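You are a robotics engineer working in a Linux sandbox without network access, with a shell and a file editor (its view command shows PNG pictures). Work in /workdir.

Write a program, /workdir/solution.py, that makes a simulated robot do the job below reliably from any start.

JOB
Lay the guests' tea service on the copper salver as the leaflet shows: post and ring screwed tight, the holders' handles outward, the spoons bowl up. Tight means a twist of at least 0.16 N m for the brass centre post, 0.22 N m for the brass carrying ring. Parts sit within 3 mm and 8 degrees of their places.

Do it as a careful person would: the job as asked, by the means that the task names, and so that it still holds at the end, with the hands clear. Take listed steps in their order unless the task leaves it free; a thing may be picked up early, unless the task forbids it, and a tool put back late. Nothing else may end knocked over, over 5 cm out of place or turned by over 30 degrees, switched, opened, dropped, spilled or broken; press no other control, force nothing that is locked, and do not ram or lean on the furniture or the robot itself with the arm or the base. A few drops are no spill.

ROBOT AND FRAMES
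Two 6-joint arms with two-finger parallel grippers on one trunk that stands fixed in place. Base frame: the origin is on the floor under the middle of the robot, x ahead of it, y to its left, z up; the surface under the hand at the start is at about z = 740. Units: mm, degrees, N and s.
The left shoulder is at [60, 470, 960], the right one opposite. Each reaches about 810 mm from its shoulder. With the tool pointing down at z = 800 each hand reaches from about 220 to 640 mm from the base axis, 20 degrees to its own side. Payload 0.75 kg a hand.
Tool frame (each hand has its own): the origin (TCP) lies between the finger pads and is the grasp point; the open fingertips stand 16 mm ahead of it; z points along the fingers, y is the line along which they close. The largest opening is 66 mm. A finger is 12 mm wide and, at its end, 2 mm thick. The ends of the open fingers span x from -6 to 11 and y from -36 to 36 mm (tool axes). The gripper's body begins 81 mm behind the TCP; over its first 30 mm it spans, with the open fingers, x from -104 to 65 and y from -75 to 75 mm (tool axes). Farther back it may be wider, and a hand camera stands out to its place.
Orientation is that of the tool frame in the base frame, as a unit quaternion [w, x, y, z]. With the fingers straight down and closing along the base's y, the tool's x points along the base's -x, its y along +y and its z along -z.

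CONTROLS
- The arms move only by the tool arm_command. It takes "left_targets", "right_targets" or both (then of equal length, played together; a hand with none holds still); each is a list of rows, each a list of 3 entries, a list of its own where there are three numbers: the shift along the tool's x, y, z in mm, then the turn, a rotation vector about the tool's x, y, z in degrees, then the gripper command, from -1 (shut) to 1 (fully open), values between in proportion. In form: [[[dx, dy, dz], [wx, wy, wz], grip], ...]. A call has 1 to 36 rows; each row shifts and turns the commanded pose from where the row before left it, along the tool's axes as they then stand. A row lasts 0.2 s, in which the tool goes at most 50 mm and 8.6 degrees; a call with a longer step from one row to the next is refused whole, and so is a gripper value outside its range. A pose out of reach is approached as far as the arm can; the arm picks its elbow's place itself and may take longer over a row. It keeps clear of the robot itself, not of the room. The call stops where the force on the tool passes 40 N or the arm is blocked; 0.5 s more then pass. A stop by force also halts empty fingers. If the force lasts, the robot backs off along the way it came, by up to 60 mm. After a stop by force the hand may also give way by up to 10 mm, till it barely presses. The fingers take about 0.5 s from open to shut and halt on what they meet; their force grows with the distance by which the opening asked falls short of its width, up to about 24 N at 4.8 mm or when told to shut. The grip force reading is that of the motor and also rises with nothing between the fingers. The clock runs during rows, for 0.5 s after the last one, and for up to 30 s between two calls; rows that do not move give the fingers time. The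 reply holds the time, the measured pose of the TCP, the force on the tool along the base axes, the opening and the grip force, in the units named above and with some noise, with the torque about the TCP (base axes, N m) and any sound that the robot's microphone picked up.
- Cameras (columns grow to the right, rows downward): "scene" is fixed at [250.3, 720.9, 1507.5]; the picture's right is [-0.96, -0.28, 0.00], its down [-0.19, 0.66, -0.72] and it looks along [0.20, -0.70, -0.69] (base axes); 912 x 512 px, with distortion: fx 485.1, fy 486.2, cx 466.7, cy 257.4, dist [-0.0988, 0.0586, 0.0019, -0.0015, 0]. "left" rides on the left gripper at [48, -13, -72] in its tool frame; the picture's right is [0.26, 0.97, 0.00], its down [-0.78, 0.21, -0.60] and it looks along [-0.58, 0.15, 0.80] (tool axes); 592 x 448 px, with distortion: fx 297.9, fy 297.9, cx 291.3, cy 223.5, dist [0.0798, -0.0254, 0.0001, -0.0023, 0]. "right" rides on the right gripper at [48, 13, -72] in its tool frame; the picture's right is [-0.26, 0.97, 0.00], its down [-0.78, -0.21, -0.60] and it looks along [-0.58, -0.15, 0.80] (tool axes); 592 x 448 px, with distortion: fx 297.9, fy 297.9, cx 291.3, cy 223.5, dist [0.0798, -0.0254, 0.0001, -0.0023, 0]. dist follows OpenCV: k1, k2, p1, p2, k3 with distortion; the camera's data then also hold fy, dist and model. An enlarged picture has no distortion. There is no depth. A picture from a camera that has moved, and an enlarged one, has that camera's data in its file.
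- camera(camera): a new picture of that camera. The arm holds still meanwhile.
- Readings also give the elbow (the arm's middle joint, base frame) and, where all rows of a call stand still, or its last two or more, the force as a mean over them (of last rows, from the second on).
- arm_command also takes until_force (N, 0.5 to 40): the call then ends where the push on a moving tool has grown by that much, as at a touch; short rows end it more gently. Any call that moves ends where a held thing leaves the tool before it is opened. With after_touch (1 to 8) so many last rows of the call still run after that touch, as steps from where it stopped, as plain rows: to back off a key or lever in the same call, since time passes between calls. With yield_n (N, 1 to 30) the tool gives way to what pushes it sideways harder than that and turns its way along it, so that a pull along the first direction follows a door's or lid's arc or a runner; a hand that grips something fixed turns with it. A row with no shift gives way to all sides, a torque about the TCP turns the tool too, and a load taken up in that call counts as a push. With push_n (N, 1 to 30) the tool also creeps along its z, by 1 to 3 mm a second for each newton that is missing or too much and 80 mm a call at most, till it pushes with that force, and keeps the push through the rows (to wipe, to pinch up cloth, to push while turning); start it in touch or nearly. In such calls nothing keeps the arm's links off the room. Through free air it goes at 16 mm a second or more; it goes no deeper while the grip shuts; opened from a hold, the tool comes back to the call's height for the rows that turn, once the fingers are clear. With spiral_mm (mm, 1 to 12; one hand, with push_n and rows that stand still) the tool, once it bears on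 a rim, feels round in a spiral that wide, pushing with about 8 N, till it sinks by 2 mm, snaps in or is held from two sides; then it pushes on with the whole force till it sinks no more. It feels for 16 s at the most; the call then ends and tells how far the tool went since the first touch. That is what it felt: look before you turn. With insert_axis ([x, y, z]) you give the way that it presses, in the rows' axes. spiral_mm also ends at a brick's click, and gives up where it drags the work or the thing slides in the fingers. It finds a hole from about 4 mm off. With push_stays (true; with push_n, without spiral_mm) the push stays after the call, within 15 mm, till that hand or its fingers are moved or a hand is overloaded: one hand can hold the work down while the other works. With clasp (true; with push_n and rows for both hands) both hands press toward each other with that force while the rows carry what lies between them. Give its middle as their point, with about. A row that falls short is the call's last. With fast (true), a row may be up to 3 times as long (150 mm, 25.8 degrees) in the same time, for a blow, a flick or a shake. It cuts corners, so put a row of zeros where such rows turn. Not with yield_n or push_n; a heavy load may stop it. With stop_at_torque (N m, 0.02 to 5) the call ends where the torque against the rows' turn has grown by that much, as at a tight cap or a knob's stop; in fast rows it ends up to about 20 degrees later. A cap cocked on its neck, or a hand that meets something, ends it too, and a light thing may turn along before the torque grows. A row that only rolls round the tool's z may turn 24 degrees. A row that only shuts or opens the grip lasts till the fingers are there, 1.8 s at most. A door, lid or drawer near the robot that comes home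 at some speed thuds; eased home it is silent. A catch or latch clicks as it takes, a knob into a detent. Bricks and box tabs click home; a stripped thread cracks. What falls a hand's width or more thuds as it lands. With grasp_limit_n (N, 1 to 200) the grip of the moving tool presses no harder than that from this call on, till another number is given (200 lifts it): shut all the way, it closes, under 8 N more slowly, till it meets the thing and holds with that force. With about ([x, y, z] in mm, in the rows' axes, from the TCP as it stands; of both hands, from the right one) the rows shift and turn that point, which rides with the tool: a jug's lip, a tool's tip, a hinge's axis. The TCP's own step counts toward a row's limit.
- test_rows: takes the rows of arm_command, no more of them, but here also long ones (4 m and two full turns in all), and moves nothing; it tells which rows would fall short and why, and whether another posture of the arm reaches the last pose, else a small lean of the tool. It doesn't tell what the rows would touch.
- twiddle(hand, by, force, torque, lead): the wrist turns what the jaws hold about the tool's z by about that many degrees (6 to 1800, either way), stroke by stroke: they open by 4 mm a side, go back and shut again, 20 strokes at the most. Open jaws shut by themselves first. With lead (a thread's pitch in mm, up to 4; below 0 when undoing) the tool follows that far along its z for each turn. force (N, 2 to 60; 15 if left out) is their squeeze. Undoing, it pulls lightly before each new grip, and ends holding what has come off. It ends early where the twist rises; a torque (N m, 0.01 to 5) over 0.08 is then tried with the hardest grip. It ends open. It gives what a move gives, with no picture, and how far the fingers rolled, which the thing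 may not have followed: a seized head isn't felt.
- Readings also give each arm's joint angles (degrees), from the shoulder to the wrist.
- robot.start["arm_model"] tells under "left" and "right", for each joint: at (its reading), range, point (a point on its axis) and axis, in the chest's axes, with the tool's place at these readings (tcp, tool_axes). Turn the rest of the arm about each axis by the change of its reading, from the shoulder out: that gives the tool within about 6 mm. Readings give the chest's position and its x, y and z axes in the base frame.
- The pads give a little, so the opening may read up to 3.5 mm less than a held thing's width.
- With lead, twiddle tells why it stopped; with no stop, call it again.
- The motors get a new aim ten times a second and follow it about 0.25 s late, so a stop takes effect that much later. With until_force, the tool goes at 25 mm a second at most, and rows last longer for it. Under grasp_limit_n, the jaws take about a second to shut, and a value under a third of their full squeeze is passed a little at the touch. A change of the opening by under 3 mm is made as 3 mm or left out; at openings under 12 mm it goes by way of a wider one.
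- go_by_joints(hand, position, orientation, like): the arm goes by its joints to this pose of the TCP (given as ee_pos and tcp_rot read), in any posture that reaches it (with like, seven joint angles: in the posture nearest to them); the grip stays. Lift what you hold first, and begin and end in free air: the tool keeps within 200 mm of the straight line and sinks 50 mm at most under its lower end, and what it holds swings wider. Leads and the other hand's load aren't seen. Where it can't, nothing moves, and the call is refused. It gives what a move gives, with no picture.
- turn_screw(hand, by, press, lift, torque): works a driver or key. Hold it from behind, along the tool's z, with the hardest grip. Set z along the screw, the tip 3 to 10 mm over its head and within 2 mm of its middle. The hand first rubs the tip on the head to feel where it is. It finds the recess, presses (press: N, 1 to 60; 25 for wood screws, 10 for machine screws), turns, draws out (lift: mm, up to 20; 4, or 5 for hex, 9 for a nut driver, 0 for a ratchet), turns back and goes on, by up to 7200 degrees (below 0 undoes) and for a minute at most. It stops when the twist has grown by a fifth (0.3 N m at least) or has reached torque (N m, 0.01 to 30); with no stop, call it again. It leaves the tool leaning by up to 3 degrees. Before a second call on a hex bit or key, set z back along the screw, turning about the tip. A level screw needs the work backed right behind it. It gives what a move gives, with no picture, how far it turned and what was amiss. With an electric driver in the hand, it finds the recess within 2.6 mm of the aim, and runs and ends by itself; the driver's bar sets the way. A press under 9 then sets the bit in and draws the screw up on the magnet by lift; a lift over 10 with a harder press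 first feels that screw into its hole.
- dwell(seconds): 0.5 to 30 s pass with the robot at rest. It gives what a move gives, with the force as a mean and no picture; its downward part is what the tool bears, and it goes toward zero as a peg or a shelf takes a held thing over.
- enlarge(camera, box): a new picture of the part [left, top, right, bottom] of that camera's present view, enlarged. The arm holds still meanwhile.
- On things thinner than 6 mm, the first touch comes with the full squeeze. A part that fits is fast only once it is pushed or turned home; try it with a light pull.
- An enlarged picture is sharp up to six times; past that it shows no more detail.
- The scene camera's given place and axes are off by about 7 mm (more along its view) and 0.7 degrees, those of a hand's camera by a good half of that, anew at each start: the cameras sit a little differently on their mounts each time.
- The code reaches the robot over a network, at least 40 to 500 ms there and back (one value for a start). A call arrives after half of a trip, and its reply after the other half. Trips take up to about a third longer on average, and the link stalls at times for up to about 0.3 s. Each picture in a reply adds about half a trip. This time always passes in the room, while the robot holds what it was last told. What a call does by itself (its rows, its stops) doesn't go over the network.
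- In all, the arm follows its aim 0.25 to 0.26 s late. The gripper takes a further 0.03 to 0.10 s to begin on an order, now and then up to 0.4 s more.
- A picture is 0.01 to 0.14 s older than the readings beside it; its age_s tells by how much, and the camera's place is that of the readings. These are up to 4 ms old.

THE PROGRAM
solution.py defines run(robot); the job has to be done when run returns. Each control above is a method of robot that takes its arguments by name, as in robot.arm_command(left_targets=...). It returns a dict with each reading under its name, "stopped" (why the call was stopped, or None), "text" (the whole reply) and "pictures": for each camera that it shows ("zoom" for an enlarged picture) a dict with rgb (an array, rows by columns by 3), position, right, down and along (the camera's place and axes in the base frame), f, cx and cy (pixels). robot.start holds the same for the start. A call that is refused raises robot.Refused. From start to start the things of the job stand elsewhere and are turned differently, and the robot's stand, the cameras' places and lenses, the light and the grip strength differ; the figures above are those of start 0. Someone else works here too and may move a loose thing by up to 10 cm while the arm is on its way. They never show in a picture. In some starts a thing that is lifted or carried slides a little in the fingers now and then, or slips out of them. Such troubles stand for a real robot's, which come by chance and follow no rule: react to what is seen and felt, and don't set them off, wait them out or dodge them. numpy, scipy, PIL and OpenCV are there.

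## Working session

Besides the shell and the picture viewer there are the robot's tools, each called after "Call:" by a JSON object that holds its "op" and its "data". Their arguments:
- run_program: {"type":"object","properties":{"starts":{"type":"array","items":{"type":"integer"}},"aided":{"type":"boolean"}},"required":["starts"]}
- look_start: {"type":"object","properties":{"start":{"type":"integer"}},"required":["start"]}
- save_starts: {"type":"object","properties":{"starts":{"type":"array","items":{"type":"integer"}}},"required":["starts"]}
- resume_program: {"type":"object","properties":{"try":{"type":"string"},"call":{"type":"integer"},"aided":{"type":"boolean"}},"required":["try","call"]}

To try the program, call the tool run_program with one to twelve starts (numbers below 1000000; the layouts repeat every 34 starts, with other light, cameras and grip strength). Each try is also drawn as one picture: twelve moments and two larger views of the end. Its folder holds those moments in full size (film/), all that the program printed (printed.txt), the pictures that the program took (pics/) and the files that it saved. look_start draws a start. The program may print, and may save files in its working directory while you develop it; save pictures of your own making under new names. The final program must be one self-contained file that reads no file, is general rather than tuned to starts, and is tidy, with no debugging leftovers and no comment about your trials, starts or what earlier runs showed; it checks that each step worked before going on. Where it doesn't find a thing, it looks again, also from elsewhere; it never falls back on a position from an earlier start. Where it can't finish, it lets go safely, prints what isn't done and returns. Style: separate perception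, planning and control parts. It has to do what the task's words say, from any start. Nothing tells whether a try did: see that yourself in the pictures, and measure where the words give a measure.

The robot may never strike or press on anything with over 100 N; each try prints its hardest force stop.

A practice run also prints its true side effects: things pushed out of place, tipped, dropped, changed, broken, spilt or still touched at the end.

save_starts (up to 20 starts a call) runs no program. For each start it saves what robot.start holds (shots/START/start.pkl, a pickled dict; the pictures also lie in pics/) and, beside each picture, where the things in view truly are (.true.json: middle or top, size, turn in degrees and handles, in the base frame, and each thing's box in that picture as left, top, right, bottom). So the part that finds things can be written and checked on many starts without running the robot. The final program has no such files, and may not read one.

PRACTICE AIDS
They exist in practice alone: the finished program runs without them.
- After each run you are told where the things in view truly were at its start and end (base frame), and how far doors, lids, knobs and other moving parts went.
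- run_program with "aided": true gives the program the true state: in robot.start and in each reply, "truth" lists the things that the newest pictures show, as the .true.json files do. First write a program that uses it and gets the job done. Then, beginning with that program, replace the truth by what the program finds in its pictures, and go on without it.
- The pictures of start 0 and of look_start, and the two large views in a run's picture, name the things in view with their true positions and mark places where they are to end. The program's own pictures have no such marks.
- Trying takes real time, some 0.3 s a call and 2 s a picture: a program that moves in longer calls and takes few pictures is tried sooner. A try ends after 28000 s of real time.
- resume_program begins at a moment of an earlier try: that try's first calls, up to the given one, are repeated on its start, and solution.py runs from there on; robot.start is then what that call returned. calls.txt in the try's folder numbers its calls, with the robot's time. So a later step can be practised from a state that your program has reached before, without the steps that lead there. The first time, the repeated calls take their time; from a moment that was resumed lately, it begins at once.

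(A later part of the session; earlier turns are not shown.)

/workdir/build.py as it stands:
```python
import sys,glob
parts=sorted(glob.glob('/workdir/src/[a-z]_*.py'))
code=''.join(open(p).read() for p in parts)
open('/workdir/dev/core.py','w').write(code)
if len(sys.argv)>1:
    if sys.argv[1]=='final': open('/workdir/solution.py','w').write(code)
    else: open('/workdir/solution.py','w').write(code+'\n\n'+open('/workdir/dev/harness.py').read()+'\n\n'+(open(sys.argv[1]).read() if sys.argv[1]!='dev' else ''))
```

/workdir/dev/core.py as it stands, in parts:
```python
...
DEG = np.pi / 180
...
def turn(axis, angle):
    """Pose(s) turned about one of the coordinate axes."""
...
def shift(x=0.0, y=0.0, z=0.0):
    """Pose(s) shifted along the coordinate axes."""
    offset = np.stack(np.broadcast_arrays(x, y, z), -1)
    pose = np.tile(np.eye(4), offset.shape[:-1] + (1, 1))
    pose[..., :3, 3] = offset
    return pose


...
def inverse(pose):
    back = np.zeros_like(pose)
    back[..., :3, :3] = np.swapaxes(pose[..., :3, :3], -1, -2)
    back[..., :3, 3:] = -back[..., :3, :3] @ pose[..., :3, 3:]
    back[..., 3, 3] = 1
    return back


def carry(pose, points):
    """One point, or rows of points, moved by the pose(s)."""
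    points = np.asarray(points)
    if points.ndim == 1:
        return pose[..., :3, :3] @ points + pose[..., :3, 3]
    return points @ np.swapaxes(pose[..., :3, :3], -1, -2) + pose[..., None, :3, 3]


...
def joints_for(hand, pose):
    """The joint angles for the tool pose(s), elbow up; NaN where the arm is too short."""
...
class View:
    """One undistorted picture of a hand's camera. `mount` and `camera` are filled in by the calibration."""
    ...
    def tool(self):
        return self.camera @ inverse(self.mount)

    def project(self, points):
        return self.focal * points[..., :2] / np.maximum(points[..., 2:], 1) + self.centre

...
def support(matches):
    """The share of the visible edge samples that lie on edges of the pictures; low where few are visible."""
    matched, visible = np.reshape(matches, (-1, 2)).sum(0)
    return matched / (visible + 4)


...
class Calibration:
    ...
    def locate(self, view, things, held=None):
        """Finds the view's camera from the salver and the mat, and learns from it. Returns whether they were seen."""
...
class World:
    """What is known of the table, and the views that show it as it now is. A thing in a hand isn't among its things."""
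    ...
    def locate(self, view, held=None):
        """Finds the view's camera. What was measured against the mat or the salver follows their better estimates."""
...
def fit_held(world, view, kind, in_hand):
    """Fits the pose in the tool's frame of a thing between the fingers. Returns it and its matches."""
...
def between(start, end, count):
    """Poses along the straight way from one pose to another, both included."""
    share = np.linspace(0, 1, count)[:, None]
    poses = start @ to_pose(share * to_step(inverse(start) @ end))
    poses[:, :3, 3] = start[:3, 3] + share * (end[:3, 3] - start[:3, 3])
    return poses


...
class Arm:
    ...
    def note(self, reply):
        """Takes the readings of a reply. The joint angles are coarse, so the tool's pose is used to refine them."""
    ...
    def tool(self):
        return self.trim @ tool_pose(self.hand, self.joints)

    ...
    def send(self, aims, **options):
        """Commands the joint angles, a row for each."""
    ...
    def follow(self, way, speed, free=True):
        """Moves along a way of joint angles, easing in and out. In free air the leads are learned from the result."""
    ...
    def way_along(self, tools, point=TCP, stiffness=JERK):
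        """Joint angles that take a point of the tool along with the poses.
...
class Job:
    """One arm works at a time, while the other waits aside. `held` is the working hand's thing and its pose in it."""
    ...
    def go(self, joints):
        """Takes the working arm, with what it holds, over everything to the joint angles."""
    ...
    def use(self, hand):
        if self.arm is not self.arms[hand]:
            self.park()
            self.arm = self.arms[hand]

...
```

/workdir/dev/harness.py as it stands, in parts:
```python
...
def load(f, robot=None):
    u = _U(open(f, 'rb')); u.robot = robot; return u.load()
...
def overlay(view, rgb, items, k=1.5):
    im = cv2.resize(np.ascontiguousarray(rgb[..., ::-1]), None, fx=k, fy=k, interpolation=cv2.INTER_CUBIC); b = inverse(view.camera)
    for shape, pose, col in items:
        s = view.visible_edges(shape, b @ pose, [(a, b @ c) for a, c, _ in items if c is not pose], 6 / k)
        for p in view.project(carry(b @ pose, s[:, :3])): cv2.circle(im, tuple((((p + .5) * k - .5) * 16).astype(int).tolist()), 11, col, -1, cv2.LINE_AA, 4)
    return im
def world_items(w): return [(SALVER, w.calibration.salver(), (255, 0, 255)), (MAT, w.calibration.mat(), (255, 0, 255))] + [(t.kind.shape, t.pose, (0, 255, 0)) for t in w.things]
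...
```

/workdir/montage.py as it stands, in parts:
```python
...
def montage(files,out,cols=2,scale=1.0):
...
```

```bash
cd /workdir; cat runs/009_start2/out.txt | cut -c1-260; cat dev/o1.txt | tail -12 | cut -c1-600
```

```text
[5 6s 1c]  locate left True mat [383.28 114.59   0.91  -0.34   0.08  -0.13] trim [-0.   -0.01  0.03  0.01  0.    0.  ] tool [ 253.  163. 1013.]
[7 9s 2c]  locate left True mat [382.43 114.37  -0.58  -0.31  -0.14  -0.13] trim [ 0.1  -0.1   0.1   0.05  0.01  0.02] tool [ 260.  282. 1012.]
[9 13s 2c]  locate left True mat [380.22 115.38  -0.82  -0.19  -0.82  -0.13] trim [-0.22  0.19 -0.21  0.07  0.    0.03] tool [400. 293. 926.]
[13 21s 3c]  locate left True mat [380.7  115.03  -0.74  -0.32  -0.8   -0.12] trim [ 0.1   0.33  0.11 -0.03  0.05 -0.04] tool [544. 118. 922.]
[17 28s 3c]  locate left True mat [380.2  115.75  -0.76  -0.29  -0.83  -0.11] trim [-0.54 -0.45  0.31  0.06 -0.03  0.04] tool [355. 462. 934.]
[21 33s 3c]  locate left True mat [379.96 115.54  -0.77  -0.32  -0.63  -0.1 ] trim [-0.24  0.22 -0.13 -0.02 -0.01 -0.  ] tool [305. 178. 938.]
[25 42s 3c]  locate left True mat [379.97 115.53  -0.77  -0.3   -0.66  -0.11] trim [ 0.09  0.13 -0.04 -0.07  0.06  0.06] tool [503. 513. 930.]
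[27 46s 4c]  locate left True mat [379.76 115.38  -0.8   -0.34  -0.66  -0.1 ] trim [-0.28  0.01 -0.52  0.07  0.05  0.01] tool [326.  86. 958.]
[29 50s 4c]  locate left True mat [379.78 115.41  -0.77  -0.33  -0.67  -0.1 ] trim [ 0.21  0.09  0.08  0.    0.02 -0.04] tool [552. 449. 940.]
[33 60s 4c]  locate left True mat [379.77 115.42  -0.77  -0.32  -0.68  -0.1 ] trim [-0.02  0.23 -0.04  0.   -0.01 -0.05] tool [255. 420. 947.]
[36 69s 5c]  locate right True mat [384.41 119.55  -0.01  -0.32  -0.62  -0.08] trim [ 0.02  0.05 -0.02  0.01 -0.01  0.01] tool [ 262.  -58. 1002.]
[38 72s 5c]  locate right True mat [383.84 118.94  -0.1   -0.31  -0.58  -0.08] trim [-0.39  0.34 -0.04 -0.01 -0.08 -0.06] tool [ 260.   30. 1010.]
[40 74s 6c]  locate right True mat [383.95 118.86  -0.07  -0.31  -0.58  -0.08] trim [ 0.35 -0.01 -0.38 -0.06 -0.    0.12] tool [ 325. -173.  941.]
[42 78s 6c]  locate right True mat [385.14 119.88   0.12  -0.3   -0.6   -0.08] trim [ 0.04  0.43 -0.99 -0.05 -0.11  0.08] tool [489. -96. 947.]
[44 84s 6c]  locate right True mat [385.16 119.82   0.13  -0.3   -0.59  -0.08] trim [-0.13  0.29 -0.15 -0.01 -0.04 -0.01] tool [ 401. -271.  941.]
[48 94s 7c]  locate right True mat [385.28 120.     0.15  -0.28  -0.56  -0.08] trim [ 0.43  0.36 -0.53 -0.04  0.04  0.03] tool [ 611. -162.  927.]
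[50 101s 7c]  locate right True mat [385.36 120.06   0.17  -0.29  -0.54  -0.08] trim [ 0.19  0.27 -0.08 -0.06  0.01  0.06] tool [ 193. -221.  955.]
[50 101s 8c]   spoon [532.7 -14.  750.7] t6.2 y93 sup 0.71 [[0.0, 0.0], [0.0, 0.0], [0.0, 0.0], [0.0, 0.0], [0.0, 0.0], [24.0, 35.0], [0.0, 0.0], [0.0, 0.0], [0.0, 0.0], [0.0, 0.0], [31.0, 34.0], [29.0, 32.0], [0.0, 0.0], [38.0, 56.0], [14.0, 22.0], [31.0, 50.
[50 101s 9c]   spoon [533.1 -56.3 750.7] t6.6 y90 sup 0.75 [[0.0, 0.0], [0.0, 0.0], [0.0, 0.0], [0.0, 0.0], [0.0, 0.0], [25.0, 35.0], [0.0, 0.0], [0.0, 0.0], [0.0, 0.0], [0.0, 0.0], [32.0, 35.0], [30.0, 33.0], [0.0, 0.0], [31.0, 50.0], [27.0, 40.0], [43.0, 55.
[50 101s 9c]   spoon [533.5 -98.2 750.5] t6.6 y86 sup 0.71 [[0.0, 0.0], [0.0, 0.0], [0.0, 0.0], [0.0, 0.0], [0.0, 0.0], [21.0, 33.0], [0.0, 0.0], [0.0, 0.0], [0.0, 0.0], [0.0, 0.0], [28.0, 36.0], [29.0, 31.0], [18.0, 21.0], [41.0, 62.0], [37.0, 49.0], [4.0, 14
[50 101s 9c]   spoon [ 533.5 -140.6  751.3] t7.1 y90 sup 0.74 [[0.0, 0.0], [0.0, 0.0], [0.0, 0.0], [0.0, 0.0], [0.0, 0.0], [17.0, 29.0], [0.0, 0.0], [0.0, 0.0], [0.0, 0.0], [0.0, 0.0], [30.0, 33.0], [25.0, 29.0], [41.0, 46.0], [43.0, 59.0], [16.0, 37.0], [19.0
[50 101s 10c]   refine holder [266.3 313.4 753. ] t0.6 y91 moved [ 1.5 -1.3  1. ] sup 0.6 [[97.0, 200.0], [137.0, 204.0], [153.0, 233.0]]
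[50 101s 10c]   refine holder [437.9 313.5 752.3] t1.1 y90 moved [ 1.1 -1.7  0.3] sup 0.61 [[67.0, 151.0], [85.0, 148.0], [199.0, 266.0]]
[50 101s 10c]   refine holder [524.  313.2 752. ] t1.4 y90 moved [-0.7 -2.3  0. ] sup 0.59 [[107.0, 172.0], [95.0, 182.0], [112.0, 175.0]]
[50 101s 10c]   refine holder [351.9 313.2 753.4] t0.4 y90 moved [-0.9 -1.8  1.4] sup 0.65 [[113.0, 185.0], [102.0, 165.0], [189.0, 270.0]]
[50 101s 11c]   refine holder [253.  -78.6 747. ] t8.2 y-112 moved [-0.9 -1.3 -5. ] sup 0.37 [[48.0, 186.0], [70.0, 180.0], [96.0, 215.0]]
[50 101s 11c]   refine holder [254.5 -77.6 744.7] t13.6 y109 moved [ 4.2 -8.2  0.6] sup 0.38 [[69.0, 184.0], [78.0, 179.0], [68.0, 202.0]]
[50 101s 11c]   refine holder [ 251.8 -226.6  740.9] t13.8 y-21 moved [ 1.1 -1.3 -3.3] sup 0.23 [[28.0, 173.0], [80.0, 230.0], [37.0, 219.0]]
[50 101s 12c]   refine dish [253.1 -76.4 751. ] t0.6 y0 moved [-0.8  0.9 -1. ] sup 0.53 [[126.0, 236.0], [132.0, 237.0], [116.0, 234.0]]
[50 101s 12c]   refine dish [ 352.5 -192.5  752. ] t0.8 y-3 moved [ 2.3  0.6 -0. ] sup 0.21 [[53.0, 202.0], [36.0, 204.0], [59.0, 289.0]]
[50 101s 12c]   refine dish [ 520.7 -196.3  751.8] t1.7 y1 moved [-1.6  0.2 -0.2] sup 0.21 [[45.0, 219.0], [58.0, 260.0], [60.0, 285.0]]
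[50 101s 12c]   refine dish [ 246.2 -222.7  745.8] t15.0 y-1 moved [ 0.3 -1.3  0.4] sup 0.23 [[57.0, 215.0], [46.0, 269.0], [74.0, 277.0]]
[50 101s 13c]   refine lid [ 525.5 -197.4  750.5] t0.6 y0 moved [-0.7 -0.8 -1.5] sup 0.88 [[69.0, 80.0], [81.0, 86.0], [83.0, 95.0]]
[50 101s 13c]   refine lid [ 247.9 -224.5  751.6] t0.3 y-0 moved [ 1.5  0.9 -0.4] sup 0.7 [[57.0, 76.0], [58.0, 89.0], [69.0, 95.0]]
[50 101s 13c]   refine lid [ 348.3 -193.9  750.8] t1.0 y0 moved [-1.9 -0.8 -1.2] sup 0.83 [[66.0, 73.0], [57.0, 69.0], [79.0, 97.0]]
[50 101s 13c]   refine lid [ 357.7 -263.8  742.6] t7.8 y0 moved [-0.8  1.3  2.6] sup 0.75 [[44.0, 59.0], [61.0, 82.0], [72.0, 90.0]]
[50 101s 13c]   refine lid [ 247.7 -224.5  750.8] t5.1 y3 moved [-2.7  9.   5.8] sup 0.67 [[52.0, 75.0], [57.0, 91.0], [69.0, 96.0]]
[50 101s 13c]   refine lid [ 525.5 -197.4  750.5] t0.5 y-0 moved [ 7.2 11.2 -1.5] sup 0.88 [[69.0, 80.0], [80.0, 86.0], [84.0, 95.0]]
[50 101s 14c]   refine lid [ 357.3 -263.3  743.6] t8.6 y1 moved [ -1.1 -17.8  -6.1] sup 0.77 [[39.0, 58.0], [66.0, 82.0], [76.0, 91.0]]
[50 101s 14c]   refine glass [522.7 434.4 752.4] t0.7 y-0 moved [-1.8 -1.   0.4] sup 0.63 [[37.0, 70.0], [74.0, 113.0], [94.0, 140.0]]
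[50 101s 14c]   refine glass [437.  434.  752.6] t0.1 y-0 moved [ 0.5 -1.3  0.6] sup 0.59 [[39.0, 54.0], [95.0, 134.0], [62.0, 140.0]]
[50 101s 14c]   refine glass [350.8 432.5 752.8] t0.3 y-0 moved [-1.7 -2.4  0.8] sup 0.68 [[98.0, 141.0]]
[50 101s 15c]   refine glass [535.7 -44.4 746.5] t11.3 y4 moved [-1.2  0.   2.8] sup 0.2 [[13.0, 50.0], [32.0, 119.0], [13.0, 116.0]]
[50 101s 15c]   refine glass [536.6 -39.4 751.5] t0.5 y0 moved [ 2.8  1.1 -0.5] sup 0.2 [[11.0, 49.0], [28.0, 104.0], [18.0, 126.0]]
[50 101s 15c]   refine glass [ 244.8 -117.   747.8] t5.3 y-1 moved [ 6.8  0.4 -4.2] sup 0.28 [[9.0, 96.0], [11.0, 109.0], [71.0, 119.0]]
[50 101s 15c]   refine glass [611.8 128.9 740. ] t0.2 y0 moved [ 2.5  1.2 -0. ] sup 0.41 [[44.0, 105.0]]
[50 101s 15c]   refine post [458.2 -79.6 751.4] t0.3 y10 moved [ 0.3  1.1 -0.6] sup 0.63 [[58.0, 113.0], [72.0, 126.0], [70.0, 75.0]]
[50 101s 16c]   refine post [ 534.2 -143.7  752. ] t0.7 y1 moved [ 0.1 -3.2 -0. ] sup 0.24 [[13.0, 74.0], [17.0, 86.0], [36.0, 114.0]]
[50 101s 16c]   refine post [535.4 -54.5 751.7] t0.5 y-0 moved [ 1.6  2.  -0.3] sup 0.29 [[17.0, 63.0], [38.0, 122.0], [32.0, 114.0]]
[50 101s 16c]   refine post [ 533.3 -143.5  746.6] t9.2 y-1 moved [0.  1.  3.8] sup 0.21 [[10.0, 65.0], [27.0, 108.0], [26.0, 122.0]]
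[50 101s 18c]   refine ring [381.2 -80.8 751.5] t0.3 y90 moved [-0.7  0.1 -0.5] sup 0.63 [[53.0, 80.0], [53.0, 67.0], [43.0, 86.0]]
[50 101s 18c]   refine ring [239.  330.4 740.8] t4.5 y90 moved [ 6.3 -0.3  0.8] sup 0.28 [[30.0, 62.0], [5.0, 54.0], [14.0, 56.0]]
[50 101s 18c]   refine ring [238.  336.5 751.8] t5.0 y90 moved [ 1.2 -2.1 -0.2] sup 0.27 [[33.0, 66.0], [7.0, 72.0], [16.0, 69.0]]
[50 101s 18c]   refine ring [233.  315.  741.4] t3.0 y92 moved [0.2 0.4 1.4] sup 0.24 [[15.0, 55.0], [0.0, 35.0], [20.0, 50.0]]
[50 101s 24c]   refine glass [184.   95.9 768. ] t92.7 y95 moved [-2.8  1.8  4.9] sup 0.44 [[29.0, 65.0], [39.0, 62.0], [19.0, 68.0]]
[50 101s 24c]   refine glass [195.6  57.9 772.7] t94.6 y108 moved [2.9 0.5 9.6] sup 0.42 [[15.0, 75.0], [46.0, 72.0], [34.0, 72.0]]
[50 101s 24c]   refine glass [346.8 322.6 772.5] t85.3 y10 moved [ 2.9  1.6 -2.6] sup 0.39 [[15.0, 70.0], [38.0, 70.0], [31.0, 69.0]]
[50 101s 24c]   refine glass [237.9 266.9 769.4] t82.6 y46 moved [ 4.8  7.4 -5.7] sup 0.39 [[1.0, 32.0], [38.0, 71.0], [38.0, 87.0]]
[50 101s 24c] spoon [532.7 -14.  750.7] t6.2 y93
[50 101s 24c] spoon [533.1 -56.3 750.7] t6.6 y90
[50 101s 24c] spoon [533.5 -98.2 750.5] t6.6 y86
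[50 101s 24c] spoon [ 533.5 -140.6  751.3] t7.1 y90
[50 101s 24c] holder [351.9 313.2 753.4] t0.4 y90
[50 101s 24c] holder [437.9 313.5 752.3] t1.1 y90
[50 101s 24c] holder [266.3 313.4 753. ] t0.6 y91
[50 101s 24c] holder [524.  313.2 752. ] t1.4 y90
[50 101s 24c] dish [253.1 -76.4 751. ] t0.6 y0
[50 101s 24c] lid [ 525.5 -197.4  750.5] t0.5 y-0
[50 101s 24c] lid [ 348.3 -193.9  750.8] t1.0 y0
[50 101s 24c] lid [ 357.3 -263.3  743.6] t8.6 y1
[50 101s 24c] lid [ 247.9 -224.5  751.6] t0.3 y-0
[50 101s 24c] glass [350.8 432.5 752.8] t0.3 y-0
[50 101s 24c] glass [522.7 434.4 752.4] t0.7 y-0
[50 101s 24c] glass [437.  434.  752.6] t0.1 y-0
[50 101s 24c] post [458.2 -79.6 751.4] t0.3 y10
[50 101s 24c] ring [381.2 -80.8 751.5] t0.3 y90
[50 101s 25c] checkpoint 50
[50 101s 26c] plan ('post', '[458.2 -79.6 751.4] t0.3 y10', 'right', np.float64(4.0), array([254.69,   6.68, 752.  ]))
[50 101s 26c]  grip (np.int64(9), 'w', array(28), array([457.83, -79.51, 830.36]), array([ 0., -0., -1.]))
[52 123s 26c]  locate right True mat [385.15 119.7    0.14  -0.28  -0.53  -0.07] trim [-0.39  0.39 -0.87  0.08 -0.07 -0.01] tool [454. -78. 904.]
[52 123s 26c]   refine post [457.4 -80.3 751.5] t0.6 y10 moved [-0.5 -0.4  0.1] sup 0.57 [[110.0, 191.0]]
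[52 123s 26c]  grip (np.int64(9), 'w', array(28), array([456.86, -79.75, 830.46]), array([ 0.01, -0.01, -1.  ]))
[53 125s 26c]    slide 70.0 err [2.12 1.34 0.34] [-0.21 -0.17  0.29] F [4.5, 4.7, -0.3] lead [ 0.08 -1.69 -0.41 -0.34  0.05  0.05]
[54 127s 26c]    slide 70.0 err [ 0.88  0.17 -1.81] [ 0.04 -0.21  0.13] F [0.8, 1.0, 0.9] lead [ 0.05 -0.43 -0.02 -0.13 -0.18  0.06]
[55 128s 26c]    slide 22.0 err [-0.65 -1.58 -5.19] [0.39 0.1  0.06] F [8.3, 7.8, -1.4] lead [ 0.15 -2.09 -0.34 -0.14  0.01  0.14]
[56 129s 26c]    slide 22.0 err [-0.77 -1.39 -2.43] [0.25 0.07 0.08] F [1.0, 0.2, -2.9] lead [ 0.22 -2.28 -0.56 -0.21 -0.17  0.14]
[57 130s 26c]    slide 22.0 err [0.33 0.66 1.34] [-0.31 -0.4   0.01] F [5.4, 5.4, -2.0] lead [ 0.19 -2.07 -0.69 -0.21  0.09  0.15]
[58 131s 26c]    slide 22.0 err [-0.34  0.05  0.9 ] [-0.07 -0.2   0.11] F [-4.0, -4.3, 0.8] lead [ 0.19 -0.49 -0.22 -0.21 -0.19  0.05]
[59 133s 26c]    slide 22.0 err [ 1.06 -0.35  2.75] [-0.16 -0.25  0.04] F [0.2, 2.1, 2.4] lead [-0.03 -0.17 -0.3  -0.23 -0.14  0.25]
[60 134s 26c]    slide 22.0 err [-0.01 -0.67 -1.75] [ 0.18  0.03 -0.02] F [-6.3, -6.9, 0.7] lead [ 0.26 -0.33 -0.71 -0.22 -0.12  0.24]
[61 136s 26c]    grip 0 gap 27.0 33.6
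[62 137s 26c]    slide 70.0 err [-2.87 -0.45 -6.02] [ 0.51  0.68 -0.05] F [1.7, 1.4, -6.3] lead [ 0.12 -2.58 -0.86 -0.43  0.13  0.27]
[63 137s 26c]  locate right True mat [385.06 119.46   0.14  -0.29  -0.5   -0.07] trim [-0.72 -0.23 -0.82  0.14 -0.07  0.02] tool [455. -81. 835.]
[63 137s 26c]   held post change [-0.7  -0.55  2.94 -1.28 -1.86 -0.15] foot [-2.9   1.36 80.  ] [457.2 -81.2 754.8] t1.7 y85 sup 0.53 [[169.0, 317.0]] gap 27.0
[63 137s 27c]  release (None, '[254.7   6.7 752. ] t0.0 y15', array([-0.03,  0.02, -1.  ]))
[67 144s 27c]  locate right False mat [385.06 119.46   0.14  -0.29  -0.5   -0.07] trim [-0.  0.  0. -0.  0.  0.] tool [255.   8. 844.]
[67 144s 27c]   held post change [ 0.34  0.21 -0.7   0.14 -0.34 -0.02] foot [-3.04  1.38 79.29] [254.9   6.8 765. ] t0.5 y15 sup 0.52 [[168.0, 318.0]] gap 27.0
[67 144s 27c]  release (None, '[254.7   6.7 752. ] t0.0 y15', array([-0.03,  0.03, -1.  ]))
[67 144s 27c] checkpoint 67
[68 146s 27c]    slide 22.0 err [-0.42 -0.36 -0.13] [-0.01 -0.22 -0.02] F [1.1, 0.4, 0.0] lead [ 0.14 -0.49 -0.16 -0.03 -0.34  0.03]
[69 147s 27c]    slide 22.0 err [2.09 3.47 2.05] [-0.52  0.24 -0.06] F [-4.1, -6.1, -1.8] lead [-0.18 -0.51 -0.83  0.1  -0.16  0.03]
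[70 148s 27c]    slide 22.0 err [-1.05 -0.32 -1.26] [ 0.12 -0.12 -0.02] F [2.5, 6.6, -3.9] lead [ 0.2  -2.39 -0.12 -0.21 -0.15  0.14]
[71 149s 27c]    slide 22.0 err [ 0.17 -0.    0.02] [-0.15  0.03 -0.03] F [0.4, 4.4, -5.1] lead [-0.22 -2.28 -1.04 -0.09  0.07  0.14]
[72 150s 27c]    slide 22.0 err [ 0.87 -0.97  1.78] [ 0.13 -0.33  0.11] F [-3.1, -5.3, -0.1] lead [-0.11 -0.12 -1.4  -0.08  0.17  0.13]
[73 151s 27c]    slide 22.0 err [-0.59  1.25  1.64] [ 0.03 -0.2  -0.16] F [-3.3, -6.6, 0.0] lead [ 0.07 -0.31 -1.07 -0.08  0.26  0.14]
[73 151s 27c] short -2.357070097065616
[75 153s 27c]    grip 44.0 gap 44.0 0.1
[76 155s 27c]    slide 70.0 err [0.58 0.53 3.85] [ 0.03  0.22 -0.01] F [0.5, 1.6, -2.6] lead [-0.16 -2.13 -0.55  0.14 -0.04 -0.19]
[77 155s 27c]  locate right True mat [384.91 119.45   0.11  -0.27  -0.51  -0.06] trim [-0.84  0.01  0.58 -0.02 -0.1   0.03] tool [258.   6. 908.]
[77 155s 27c]   refine post [256.    5.8 748.9] t0.4 y14 moved [ 1.6 -2.  -0.9] sup 0.61 [[112.0, 178.0]]
[77 155s 28c] plan ('post', '[256.    5.8 748.9] t0.4 y14', 'left', np.float64(0.0), None)
[78 161s 28c]  grip (np.int64(9), 'w', array(28), array([255.53,   6.13, 827.86]), array([ 0.01, -0.  , -1.  ]))
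[80 167s 28c]  locate left True mat [384.88 119.37   0.12  -0.27  -0.5   -0.05] trim [-0.12  0.4  -0.7   0.01 -0.15 -0.02] tool [254.   7. 900.]
[80 167s 28c]   refine post [256.2   5.3 747.4] t0.4 y14 moved [ 0.3 -0.4 -1.5] sup 0.62 [[119.0, 188.0]]
[80 167s 28c]  grip (np.int64(9), 'w', array(28), array([256.01,   5.84, 826.35]), array([ 0.  , -0.01, -1.  ]))
[81 169s 28c]    slide 70.0 err [ 1.68  1.49 -4.91] [-0.04  0.33 -0.31] F [3.6, -8.6, -0.6] lead [ 0.07 -1.83 -0.17  0.04 -0.12 -0.18]
[82 170s 28c]    slide 70.0 err [ 2.08 -0.21  3.64] [ 0.2  -0.25 -0.3 ] F [0.2, -0.2, 2.7] lead [-0.27 -0.34  0.04  0.07 -0.33 -0.18]
[83 172s 28c]    slide 22.0 err [-1.18  0.78 -2.37] [-0.06  0.36  0.02] F [-1.0, 4.2, 1.0] lead [-0.17 -0.45 -0.24  0.04 -0.15 -0.18]
[84 172s 28c]    slide 22.0 err [-0.91  0.51 -2.13] [-0.02  0.23  0.01] F [1.2, -2.8, -1.8] lead [ 0.12 -1.91 -0.74  0.03 -0.04 -0.18]
[85 173s 28c]    slide 22.0 err [-0.33 -0.23 -0.22] [-0.07  0.13 -0.14] F [0.1, 0.8, -3.3] lead [ 0.21 -2.07 -0.48 -0.06 -0.33  0.01]
[86 175s 28c]    slide 22.0 err [ 0.31 -1.18  2.59] [ 0.13 -0.43 -0.15] F [-0.6, -1.2, 1.9] lead [ 0.21 -0.22 -0.23 -0.07 -0.17  0.01]
[87 176s 28c]    slide 22.0 err [ 0.17 -0.94  0.12] [ 0.15 -0.47 -0.15] F [1.1, -0.5, 2.0] lead [ 0.21 -0.13 -0.37 -0.07  0.27  0.02]
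[88 178s 28c]    grip 0 gap 27.0 33.1
[89 179s 28c]    slide 70.0 err [-0.61  2.15 -5.08] [-0.16  0.43  0.05] F [0.4, -0.7, -6.0] lead [ 0.15 -2.32 -0.99 -0.04  0.3  -0.06]
[90 179s 29c]  locate left True mat [384.84 119.44   0.12  -0.28  -0.49  -0.04] trim [-0.21  0.34 -0.39  0.02 -0.07 -0.03] tool [255.   9. 832.]
[90 179s 29c]   held post change [-0.26  0.65  0.97  0.03  1.25 -0.93] foot [ 0.93  0.58 78.93] [254.8   9.7 753.2] t1.3 y45 sup 0.51 [[167.0, 323.0]] gap 27.0
[90 179s 29c]  release (0, '[384.6 118.9 764. ] t0.0 y0', array([ 0.  , -0.02, -1.  ]))
[94 185s 29c]  locate left True mat [384.85 119.47   0.12  -0.27  -0.48  -0.05] trim [-0.2  -0.04 -0.71 -0.04 -0.02 -0.  ] tool [383. 119. 863.]
[94 185s 29c]   held post change [-0.57  0.27  0.22  0.05  0.48 -0.15] foot [ 1.03  0.78 79.14] [383.9 119.2 783.9] t0.9 y0 sup 0.53 [[174.0, 323.0]] gap 27.0
[94 185s 29c]  release (0, '[384.6 119.  764. ] t0.0 y0', array([ 0.  , -0.03, -1.  ]))
[94 185s 29c] checkpoint 94
[95 187s 29c]    slide 22.0 err [0.15 0.01 0.11] [-0.09 -0.    0.34] F [4.9, -5.9, -4.1] lead [ 0.16 -2.12 -0.32 -0.28 -0.25  0.1 ]
[96 188s 29c]    slide 22.0 err [-0.29  1.1  -0.75] [0.61 0.37 0.02] F [-3.8, 3.4, -1.0] lead [-0.03 -0.23 -1.18 -0.    0.08  0.08]
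[97 189s 29c]    slide 22.0 err [ 0.56 -1.26  3.75] [-0.02 -0.22 -0.06] F [-0.3, 0.5, 11.4] lead [-0.03 -0.12  0.02 -0.02 -0.68  0.29]
[97 189s 29c] short -0.24660346446705717
[98 189s 30c]  locate left True mat [384.89 119.5    0.11  -0.26  -0.47  -0.04] trim [-0.88 -0.28 -0.25 -0.09  0.01  0.03] tool [384. 119. 843.]
[98 189s 30c]   held post change [ 0.25 -0.03 -0.66  0.17  1.41 -0.01] foot [ 3.21  0.52 78.43] [384.8 119.2 764. ] t1.2 y0 sup 0.5 [[165.0, 325.0]] gap 27.0
[98 189s 30c] checkpoint 98
[98 189s 30c] end
1 [485. 120.]:  |pos 0R~4.2(w28,15°) 0L0.0(w28,0°) |dis 0L0.4(w18,5°) |rin 0L~11.4(w40,60°) 0R~4.0(w40,0°) 0L0.0(w40,0°) |hol 0L3.1(w3,30°) 3L1.0(w56,30°) 1L0.5(w56,15°) 2L0.4(w56,10°) |gla 0L0.8(w57,10°) 3L0.5(w57,10°) 1L0.0(w57,0°) 2L0.0(w57,0°) |lid 0L2.4(w13,52°) 3R0.3(w13,25°) 1R~4.1(w13,0°) 1L0.1(w13,5°) 2R0.4(w13,30°) |spo 0L7.9(w5,52°) 1R~7.9(w5,52°) 1L1.4(w5,5°) 3R~7.8(w5,40°) 3L2.3(w5,20°) 2R1.7(w5,35°) 36 s
19 [435. 170.]:  |pos 0R~4.2(w28,15°) 0L0.0(w28,0°) |dis 0L0.2(w18,0°) |rin 0R~16.2(w40,108°) 0R~7.3(w40,52°) 0L0.0(w40,0°) |hol 0L0.8(w56,10°) 3L0.6(w56,15°) 1L0.6(w56,10°) 2L0.4(w56,10°) |gla 0L0.0(w57,0°) 3L0.0(w57,0°) 1L0.0(w57,0°) 2L0.0(w57,0°) |lid 0L0.4(w13,30°) 3R0.3(w13,30°) 1L0.8(w13,30°) 2R0.5(w13,40°) |spo 0L3.1(w5,45°) 1L3.2(w5,45°) 3R3.5(w5,60°) 2R1.5(w5,25°) 34 s
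3 [485. 220.]:  |pos 0L~6.1(w28,25°) 0L1.8(w28,0°) |dis 0L0.1(w18,0°) |rin 0L~16.3(w40,108°) 0R~7.5(w40,52°) 0L0.0(w40,0°) |hol 0L0.7(w56,10°) 3L0.6(w56,10°) 1L0.6(w56,10°) 2L0.4(w56,10°) |gla 0L0.0(w57,0°) 3L0.0(w57,0°) 1L0.0(w57,0°) 2L1.2(w57,35°) |lid 0L0.3(w13,25°) 3R0.7(w13,52°) 1L2.7(w13,52°) 2R2.1(w13,60°) |spo 0L6.1(w5,52°) 1L4.3(w5,52°) 3R~6.3(w5,45°) 3L1.4(w5,5°) 2L2.4(w5,35°) 32 s
0 [485.  70.]:  |pos 0R~5.1(w28,5°) 0L1.0(w28,0°) |dis 0L0.5(w18,30°) |rin 0R~11.4(w40,45°) 0L3.3(w40,0°) |hol 0L6.0(w3,35°) 3L~4.7(w56,30°) 3R0.3(w56,20°) 1L0.7(w56,15°) 2L0.4(w56,10°) |gla 0L1.9(w42,60°) 3L1.9(w42,52°) 1L0.0(w57,0°) 2L0.0(w57,0°) |lid 0R1.0(w13,52°) 3R0.2(w13,15°) 1R2.8(w13,60°) 2R0.2(w13,20°) |spo 0R~8.3(w5,45°) 0L1.6(w5,5°) 1R~7.0(w5,40°) 1L1.5(w5,5°) 3R2.5(w5,52°) 2R1.6(w5,25°) 41 s
4 [485. 220.]:  |pos 0L~4.6(w28,25°) 0L0.3(w28,0°) |dis 0L0.1(w18,0°) |rin 0R~4.2(w40,20°) 0L0.0(w40,0°) |hol 0L0.5(w56,10°) 3L0.6(w56,10°) 1L0.6(w56,20°) 2L0.4(w56,10°) |gla 0L0.0(w57,0°) 3L0.0(w57,0°) 1L1.1(w57,35°) 2L1.1(w42,45°) |lid 0L0.3(w13,5°) 3R0.7(w13,52°) 1L2.7(w13,52°) 2R2.1(w13,60°) |spo 0L6.1(w5,52°) 1L4.3(w5,52°) 3R~6.4(w5,45°) 3L1.4(w5,10°) 2L2.4(w5,35°) 21 s
Traceback (most recent call last):
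  File "/workdir/dev/t3.py", line 31, in <module>
    P=plan_transfer(w,[t for t in w.of_kind(k) if t.place is None],pl,{})
  File "/workdir/dev/core.py", line 1245, in plan_transfer
    kind = things[0].kind
           ~~~~~~^^^
IndexError: list index out of range
```

View /workdir/runs/009_start2/film.png

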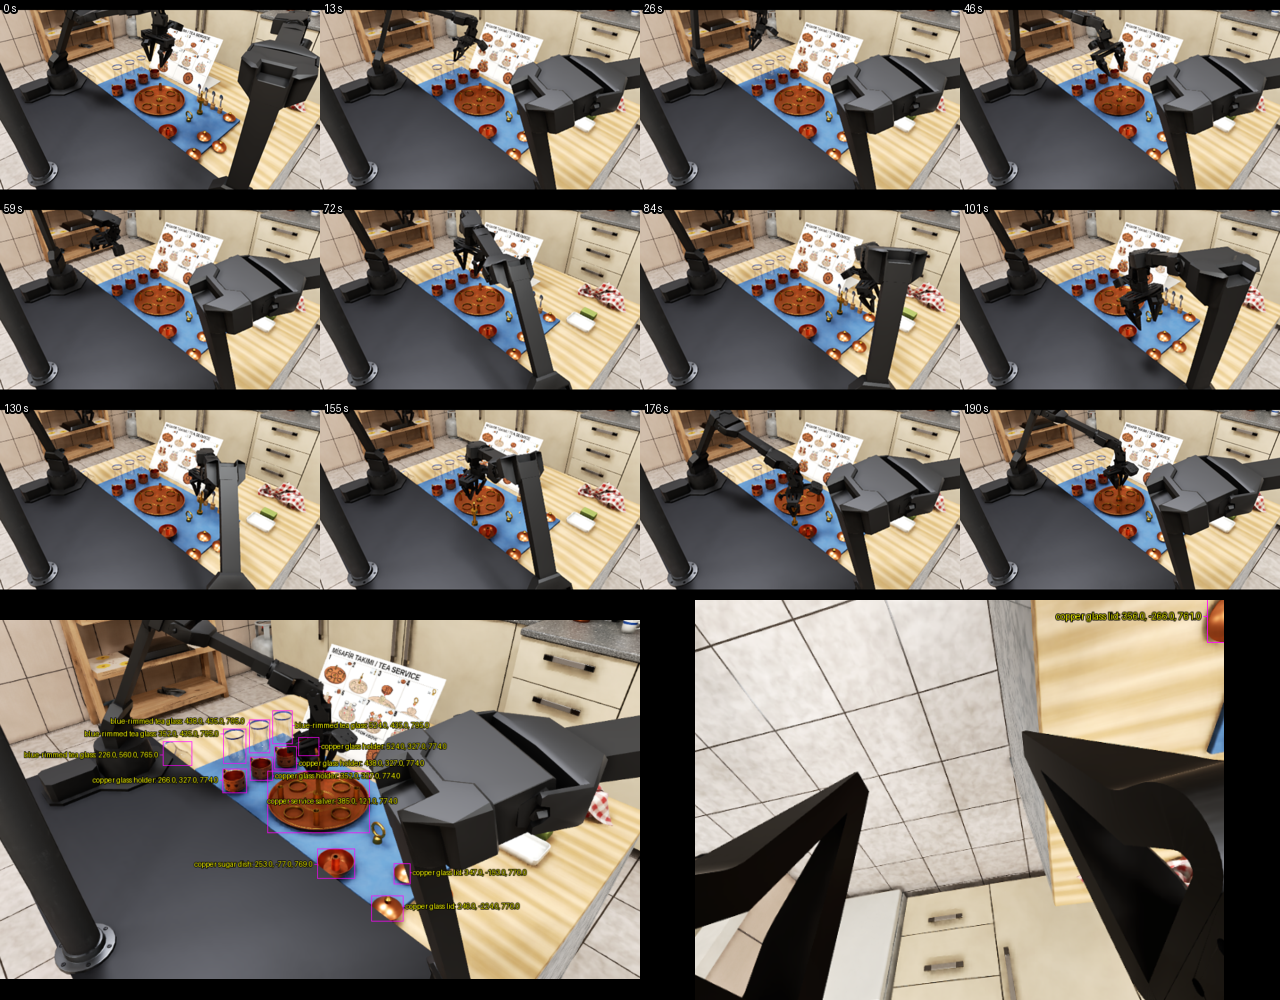

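```bash
cd /workdir/dev; cat > rp.py <<'E'
# replay helpers: from rp import *
import sys,os,glob
exec(open('/workdir/dev/core.py').read()); exec(open('/workdir/dev/harness.py').read())
sys.path.insert(0,'/workdir'); from montage import montage
def rundir(r):
    if isinstance(r,str) and '_' in r: return '/workdir/runs/'+r
    return glob.glob(f'/workdir/runs/{int(r):03d}_*')[0]
def look(r,n,locate=True):
    d=rundir(r); cal,things,held,hand,joints,opening,f,c=load(f'{d}/look_{n}.pkl')
    rgb=cv2.imread(f'{d}/look_{n}.png')[...,::-1]; v=View(hand,dict(rgb=rgb,f=f,cx=c[0],cy=c[1]),joints,opening); v.rgb=rgb; v.call=n
    w=World(); w.calibration,w.things=cal,things
    if locate: v.ok=w.locate(v,held)
    return w,v,held
def looks(r): return sorted(int(f.split('_')[-1][:-4]) for f in glob.glob(rundir(r)+'/look_*.pkl'))
def crop(im,v,p,half,k):
    u=(v.project(carry(inverse(v.camera),p))*k).astype(int); x0=int(np.clip(u[0]-half,0,max(0,im.shape[1]-2*half))); y0=int(np.clip(u[1]-half,0,max(0,im.shape[0]-2*half))); return im[y0:y0+2*half,x0:x0+2*half]
E
cat > show.py <<'E'
from rp import *
r=sys.argv[1]; ims=[]; k=float(os.environ.get('K',1.3))
for n in sys.argv[2:]:
    w,v,held=look(r,int(n)); items=world_items(w)
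    if held:
        ih,m=fit_held(w,v,*held); items.append((held[0].shape,v.tool@ih,(0,255,255))); print(n,'held',round(support(m),2))
    im=overlay(v,v.rgb,[] if os.environ.get('RAW') else items,k); cv2.putText(im,n,(5,25),0,.9,(0,0,255),2); ims.append(im)
montage(ims,'/workdir/v/m.png',int(os.environ.get('C',2)))
E
python3 show.py 9 52 63 94 98
```

```text
63 held 0.53
94 held 0.55
98 held 0.47
```

View /workdir/v/m.png

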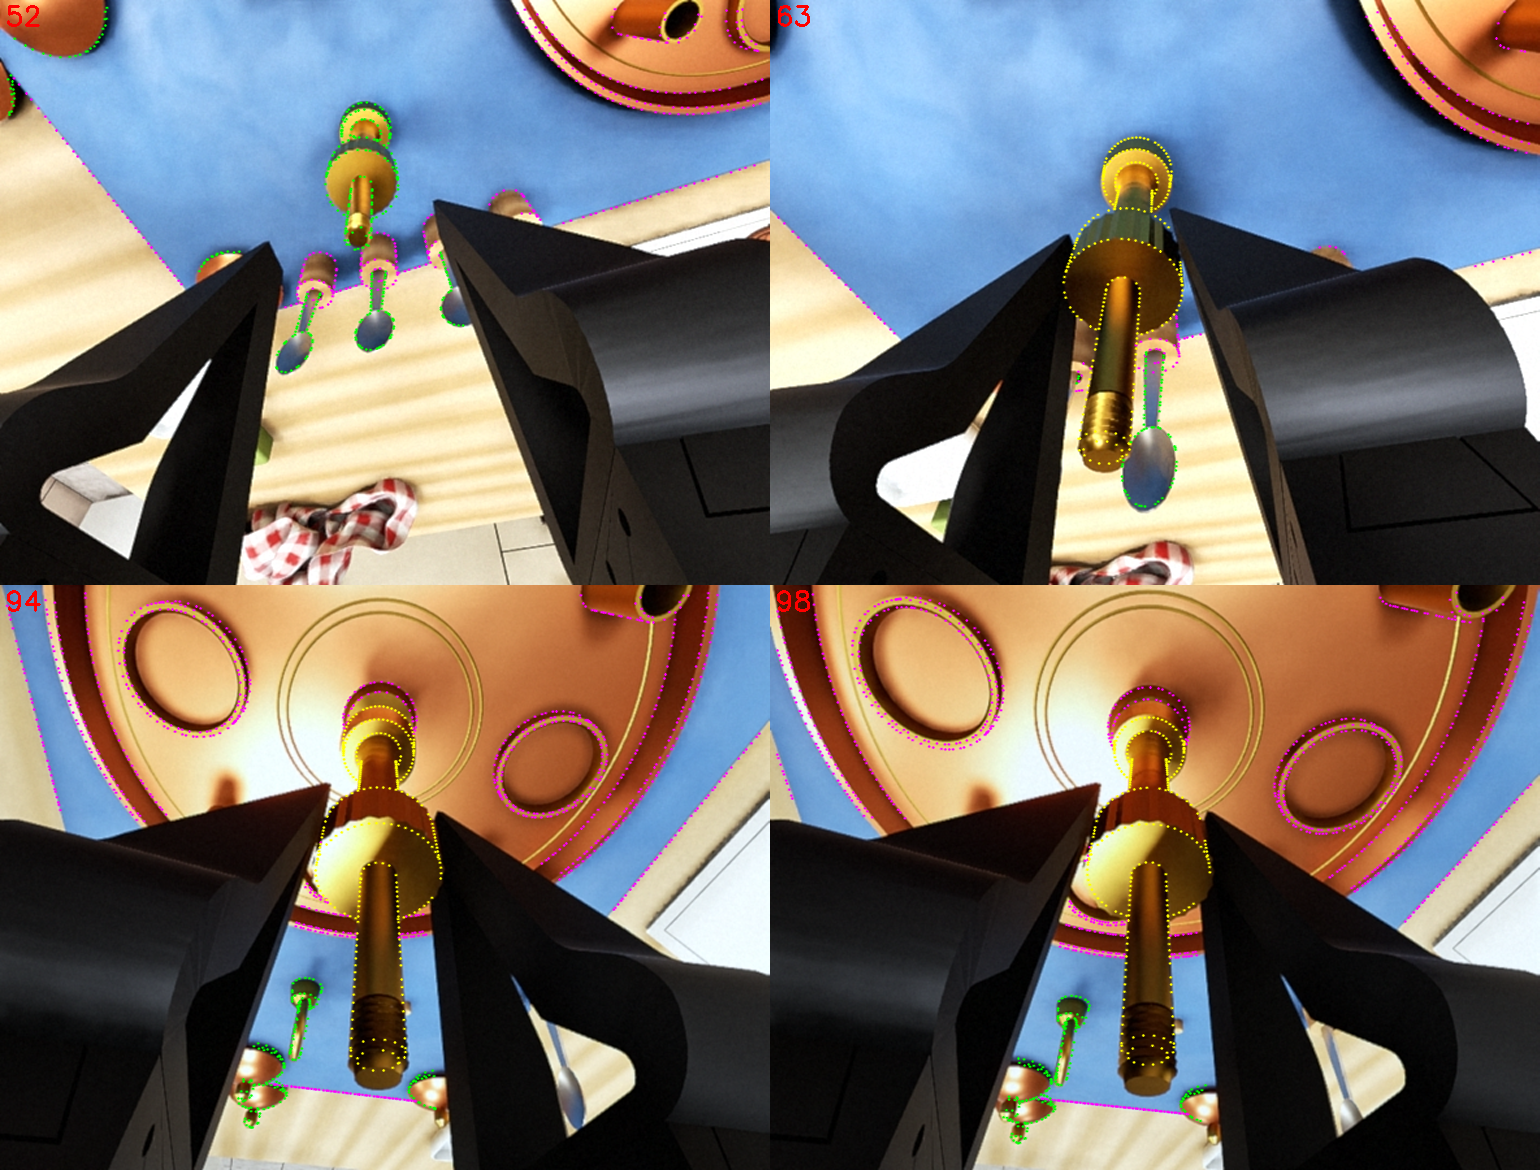

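```bash
cd /workdir; wc runs/00[67]*/out.txt; sed -n 1,60p runs/006_start2/solution.py | cut -c1-200; head -70 runs/006_start2/out.txt | cut -c1-170
```

```text
   2   47  257 runs/006_start2/out.txt
  76 1395 7850 runs/007_start2/out.txt
  78 1442 8107 total
import sys; sys.path.insert(0,'/workdir/dev')
from rig import *
def run(robot):
    sys.stdout=open('out.txt','w'); np.set_printoptions(suppress=True,linewidth=200,precision=2)
    g=Rig(robot); h='left'; D=[]
    T=tool(h,[440,120,950],15,0); g.anchor(h,T); g.show(h,'anchor'); q0=ik(h,T)
    def rec(q,tag):
        g.send(h,[fk(h,q)]); qm=ik(h,read_pose(g.r,h)); D.append((tag,np.degrees(q-q0),np.degrees(qm-q0),g.r[h+'_wrist_force'],g.r[h+'_torque']))
    for j in range(6):
        q=q0.copy(); st=np.radians([.1,.25,.25,.2,.2,.2][j])
        q[j]+=np.radians(3); rec(q,j)
        for k in range(12): q[j]-=st; rec(q,j)
        for k in range(10): q[j]+=st; rec(q,j)
    amp=np.radians([.5,1.5,1.5,1,1,1]); rng=np.random.default_rng(0)
    for k in range(10):
        q=q0+np.radians(rng.normal(0,1.5,6)); g.send(h,[fk(h,q)]); a=np.degrees(ik(h,read_pose(g.r,h))-q)
        g.send(h,[fk(h,q+amp*s) for s in (1,-.85,.7,-.55,.4,-.25,.1,0)]); print('dither',a,np.degrees(ik(h,read_pose(g.r,h))-q),read_pose(g.r,h)[:3,3]-g.cmd[h][:3,3])
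    pickle.dump(D,open('D.pkl','wb'))
    h='right'; T=tool(h,[420,-130,900],0,0); g.anchor(h,T); g.show(h,'anchor'); g.send(h,[T]*3,grip=-1); g.show(h)
    T=tool(h,[430,-150,790],0,0); g.line(h,T); g.show(h)
    for k in range(16): T=pose(p=[0,0,-3])@T; g.send(h,[T]); g.show(h,T[2,3])
    T=tool(h,[430,-150,800],0,0); g.line(h,T); g.show(h,'up')
    for f in (3,8):
        g.line(h,pose(p=[0,0,-60])@T,step=5,until_force=f); g.show(h,'guard'); print(g.r['text'][:300]); g.cmd[h]=read_pose(g.r,h)
        g.send(h,[g.cmd[h]]*2); g.show(h,'still'); g.line(h,T); g.show(h,'up'); g.anchor(h); g.show(h,'anchor')
    g.line(h,pose(p=[0,0,-25])@T); g.show(h)
    g.send(h,[g.cmd[h]]*10,push_n=4); g.show(h,'push'); print(g.r['text'][:300]);  g.cmd[h]=read_pose(g.r,h)
    g.send(h,[g.cmd[h]]*2); g.show(h,'still'); g.line(h,T); g.show(h,'up')
    sys.stdout.flush()
anchor 1.6 [438.4, 120.4, 932.0] err [ -1.6   0.4 -18. ] dq [-0.15  2.17 -0.32  0.2   0.65 -0.2 ] F [6.5, -6.4, -0.4] [0.08, 0.12, 0.02] gap 65.9 0.1 
dither [-0.14  1.09 -0.17 -0.07  0.63  0.45] [ 0.01  1.08  0.5  -0.01  0.23  0.07] [ -2.53   2.46 -12.86]
```

```bash
cd /workdir; cat > dev/x2.py <<'E'
def main(robot):
    job=Job(robot); job.arm=job.arms['right']; job.use('left'); a=job.arm; rng=np.random.default_rng(0); D={}
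    T=shift(420,110,930)@turn(Y,np.pi-.15); job.go(joints_for('left',T)); q0=a.aim.copy()
    def lead(): return (a.aim-a.reading)/DEG
    print('A creep')
    for sp,dz in ((70,40),(70,-40),(22,10),(22,-10),(190,80),(190,-80)):
        a.follow(a.way_along(between(a.tool,shift(z=dz)@a.tool,8)[1:]),sp); print(sp,dz,lead())
        for k in range(3): a.note(robot.dwell(seconds=0.5 if k<2 else 3)); print('      ',lead())
    print('B stairs')
    q=a.aim.copy(); st=np.array([.025,.05,.05,.05,.05,.05])*DEG
    for sgn in (1,-1):
        q=q+sgn*np.array([1,2.5,2,1.5,1.5,1.5])*DEG; a.send([q,q,q])
        for k in range(22): q=q+sgn*st; a.send([q]); print(sgn,lead(),(a.reading-q0)/DEG)
    band=np.array([.2,1,.55,.3,.35,.25])*DEG
    for name,seq in (('d1',[2,-1.8,1.6,-1.4,1.2,-1,.8,-.6,0]),('d2',[1.6,1.6,-1.4,-1.4,1.2,1.2,-1.1,-1.1,1,1,-.9,-.9,0])):
        print('C dither',name); R=[]
        for k in range(10):
            q=q0+rng.normal(0,1,6)*DEG; a.send([q,q]); a.send([q+band*s for s in seq]); print(lead()); R.append(lead())
        print('std',np.std(R,0))
    for n in (3,6,12):
        print('D descents',n); R=[]
        for k in range(8):
            q=q0+rng.normal(0,.5,6)*DEG; d=np.array([1,1,1,1,-1,1])*DEG
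            a.send([q-4*d]*2); a.send([q-1.2*d]*2); a.send(list(np.linspace(q-1.2*d,q,n+1)[1:])); print(lead()); R.append(lead())
        print('mean',np.mean(R,0),'std',np.std(R,0))
E
python3 build.py dev/x2.py
```

```text
(no output)
```

Call:
{"op": "run_program", "data": {"starts": [2], "aided": true}}

```text
start 2: the program ran to its end; ended at 162 s after 115 calls; force stops 0; side effects: none; picture: runs/010_start2/film.png
truly, at the start (base frame, mm): copper service salver middle [385.0, 120.0, 774.0], turned -90.0 degrees; copper sugar dish middle [253.0, -77.0, 769.0], turned -4.0 degrees; copper glass holder middle [266.0, 327.0, 774.0], turned 90.0 degrees; blue-rimmed tea glass middle [226.0, 560.0, 765.0], turned -168.0 degrees; copper glass lid middle [246.0, -224.0, 770.0], turned -69.0 degrees; guest spoon middle [527.0, -15.0, 804.0], turned -90.0 degrees; copper glass holder middle [352.0, 327.0, 774.0], turned 90.0 degrees; blue-rimmed tea glass middle [352.0, 435.0, 795.0], turned -90.0 degrees; copper glass lid middle [356.0, -266.0, 761.0], turned 2.0 degrees; guest spoon middle [527.0, -57.0, 804.0], turned -90.0 degrees; copper glass holder middle [438.0, 327.0, 774.0], turned 90.0 degrees; blue-rimmed tea glass middle [438.0, 435.0, 795.0], turned -90.0 degrees; copper glass lid middle [347.0, -193.0, 770.0], turned -88.0 degrees; guest spoon middle [527.0, -99.0, 804.0], turned -90.0 degrees; copper glass holder middle [524.0, 327.0, 774.0], turned 90.0 degrees; blue-rimmed tea glass middle [524.0, 435.0, 795.0], turned -90.0 degrees
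truly, at the end (base frame, mm): copper service salver middle [385.0, 120.0, 774.0], turned -90.0 degrees; copper sugar dish middle [253.0, -77.0, 769.0], turned -4.0 degrees; copper glass holder middle [266.0, 327.0, 774.0], turned 90.0 degrees; blue-rimmed tea glass middle [226.0, 560.0, 765.0], turned -168.0 degrees; copper glass lid middle [246.0, -224.0, 770.0], turned -69.0 degrees; guest spoon middle [527.0, -15.0, 804.0], turned -90.0 degrees; copper glass holder middle [352.0, 327.0, 774.0], turned 90.0 degrees; blue-rimmed tea glass middle [352.0, 435.0, 795.0], turned -90.0 degrees; copper glass lid middle [356.0, -266.0, 761.0], turned 2.0 degrees; guest spoon middle [527.0, -57.0, 804.0], turned -90.0 degrees; copper glass holder middle [438.0, 327.0, 774.0], turned 90.0 degrees; blue-rimmed tea glass middle [438.0, 435.0, 795.0], turned -90.0 degrees; copper glass lid middle [347.0, -193.0, 770.0], turned -88.0 degrees; guest spoon middle [527.0, -99.0, 804.0], turned -90.0 degrees; copper glass holder middle [524.0, 327.0, 774.0], turned 90.0 degrees; blue-rimmed tea glass middle [524.0, 435.0, 795.0], turned -90.0 degrees
```

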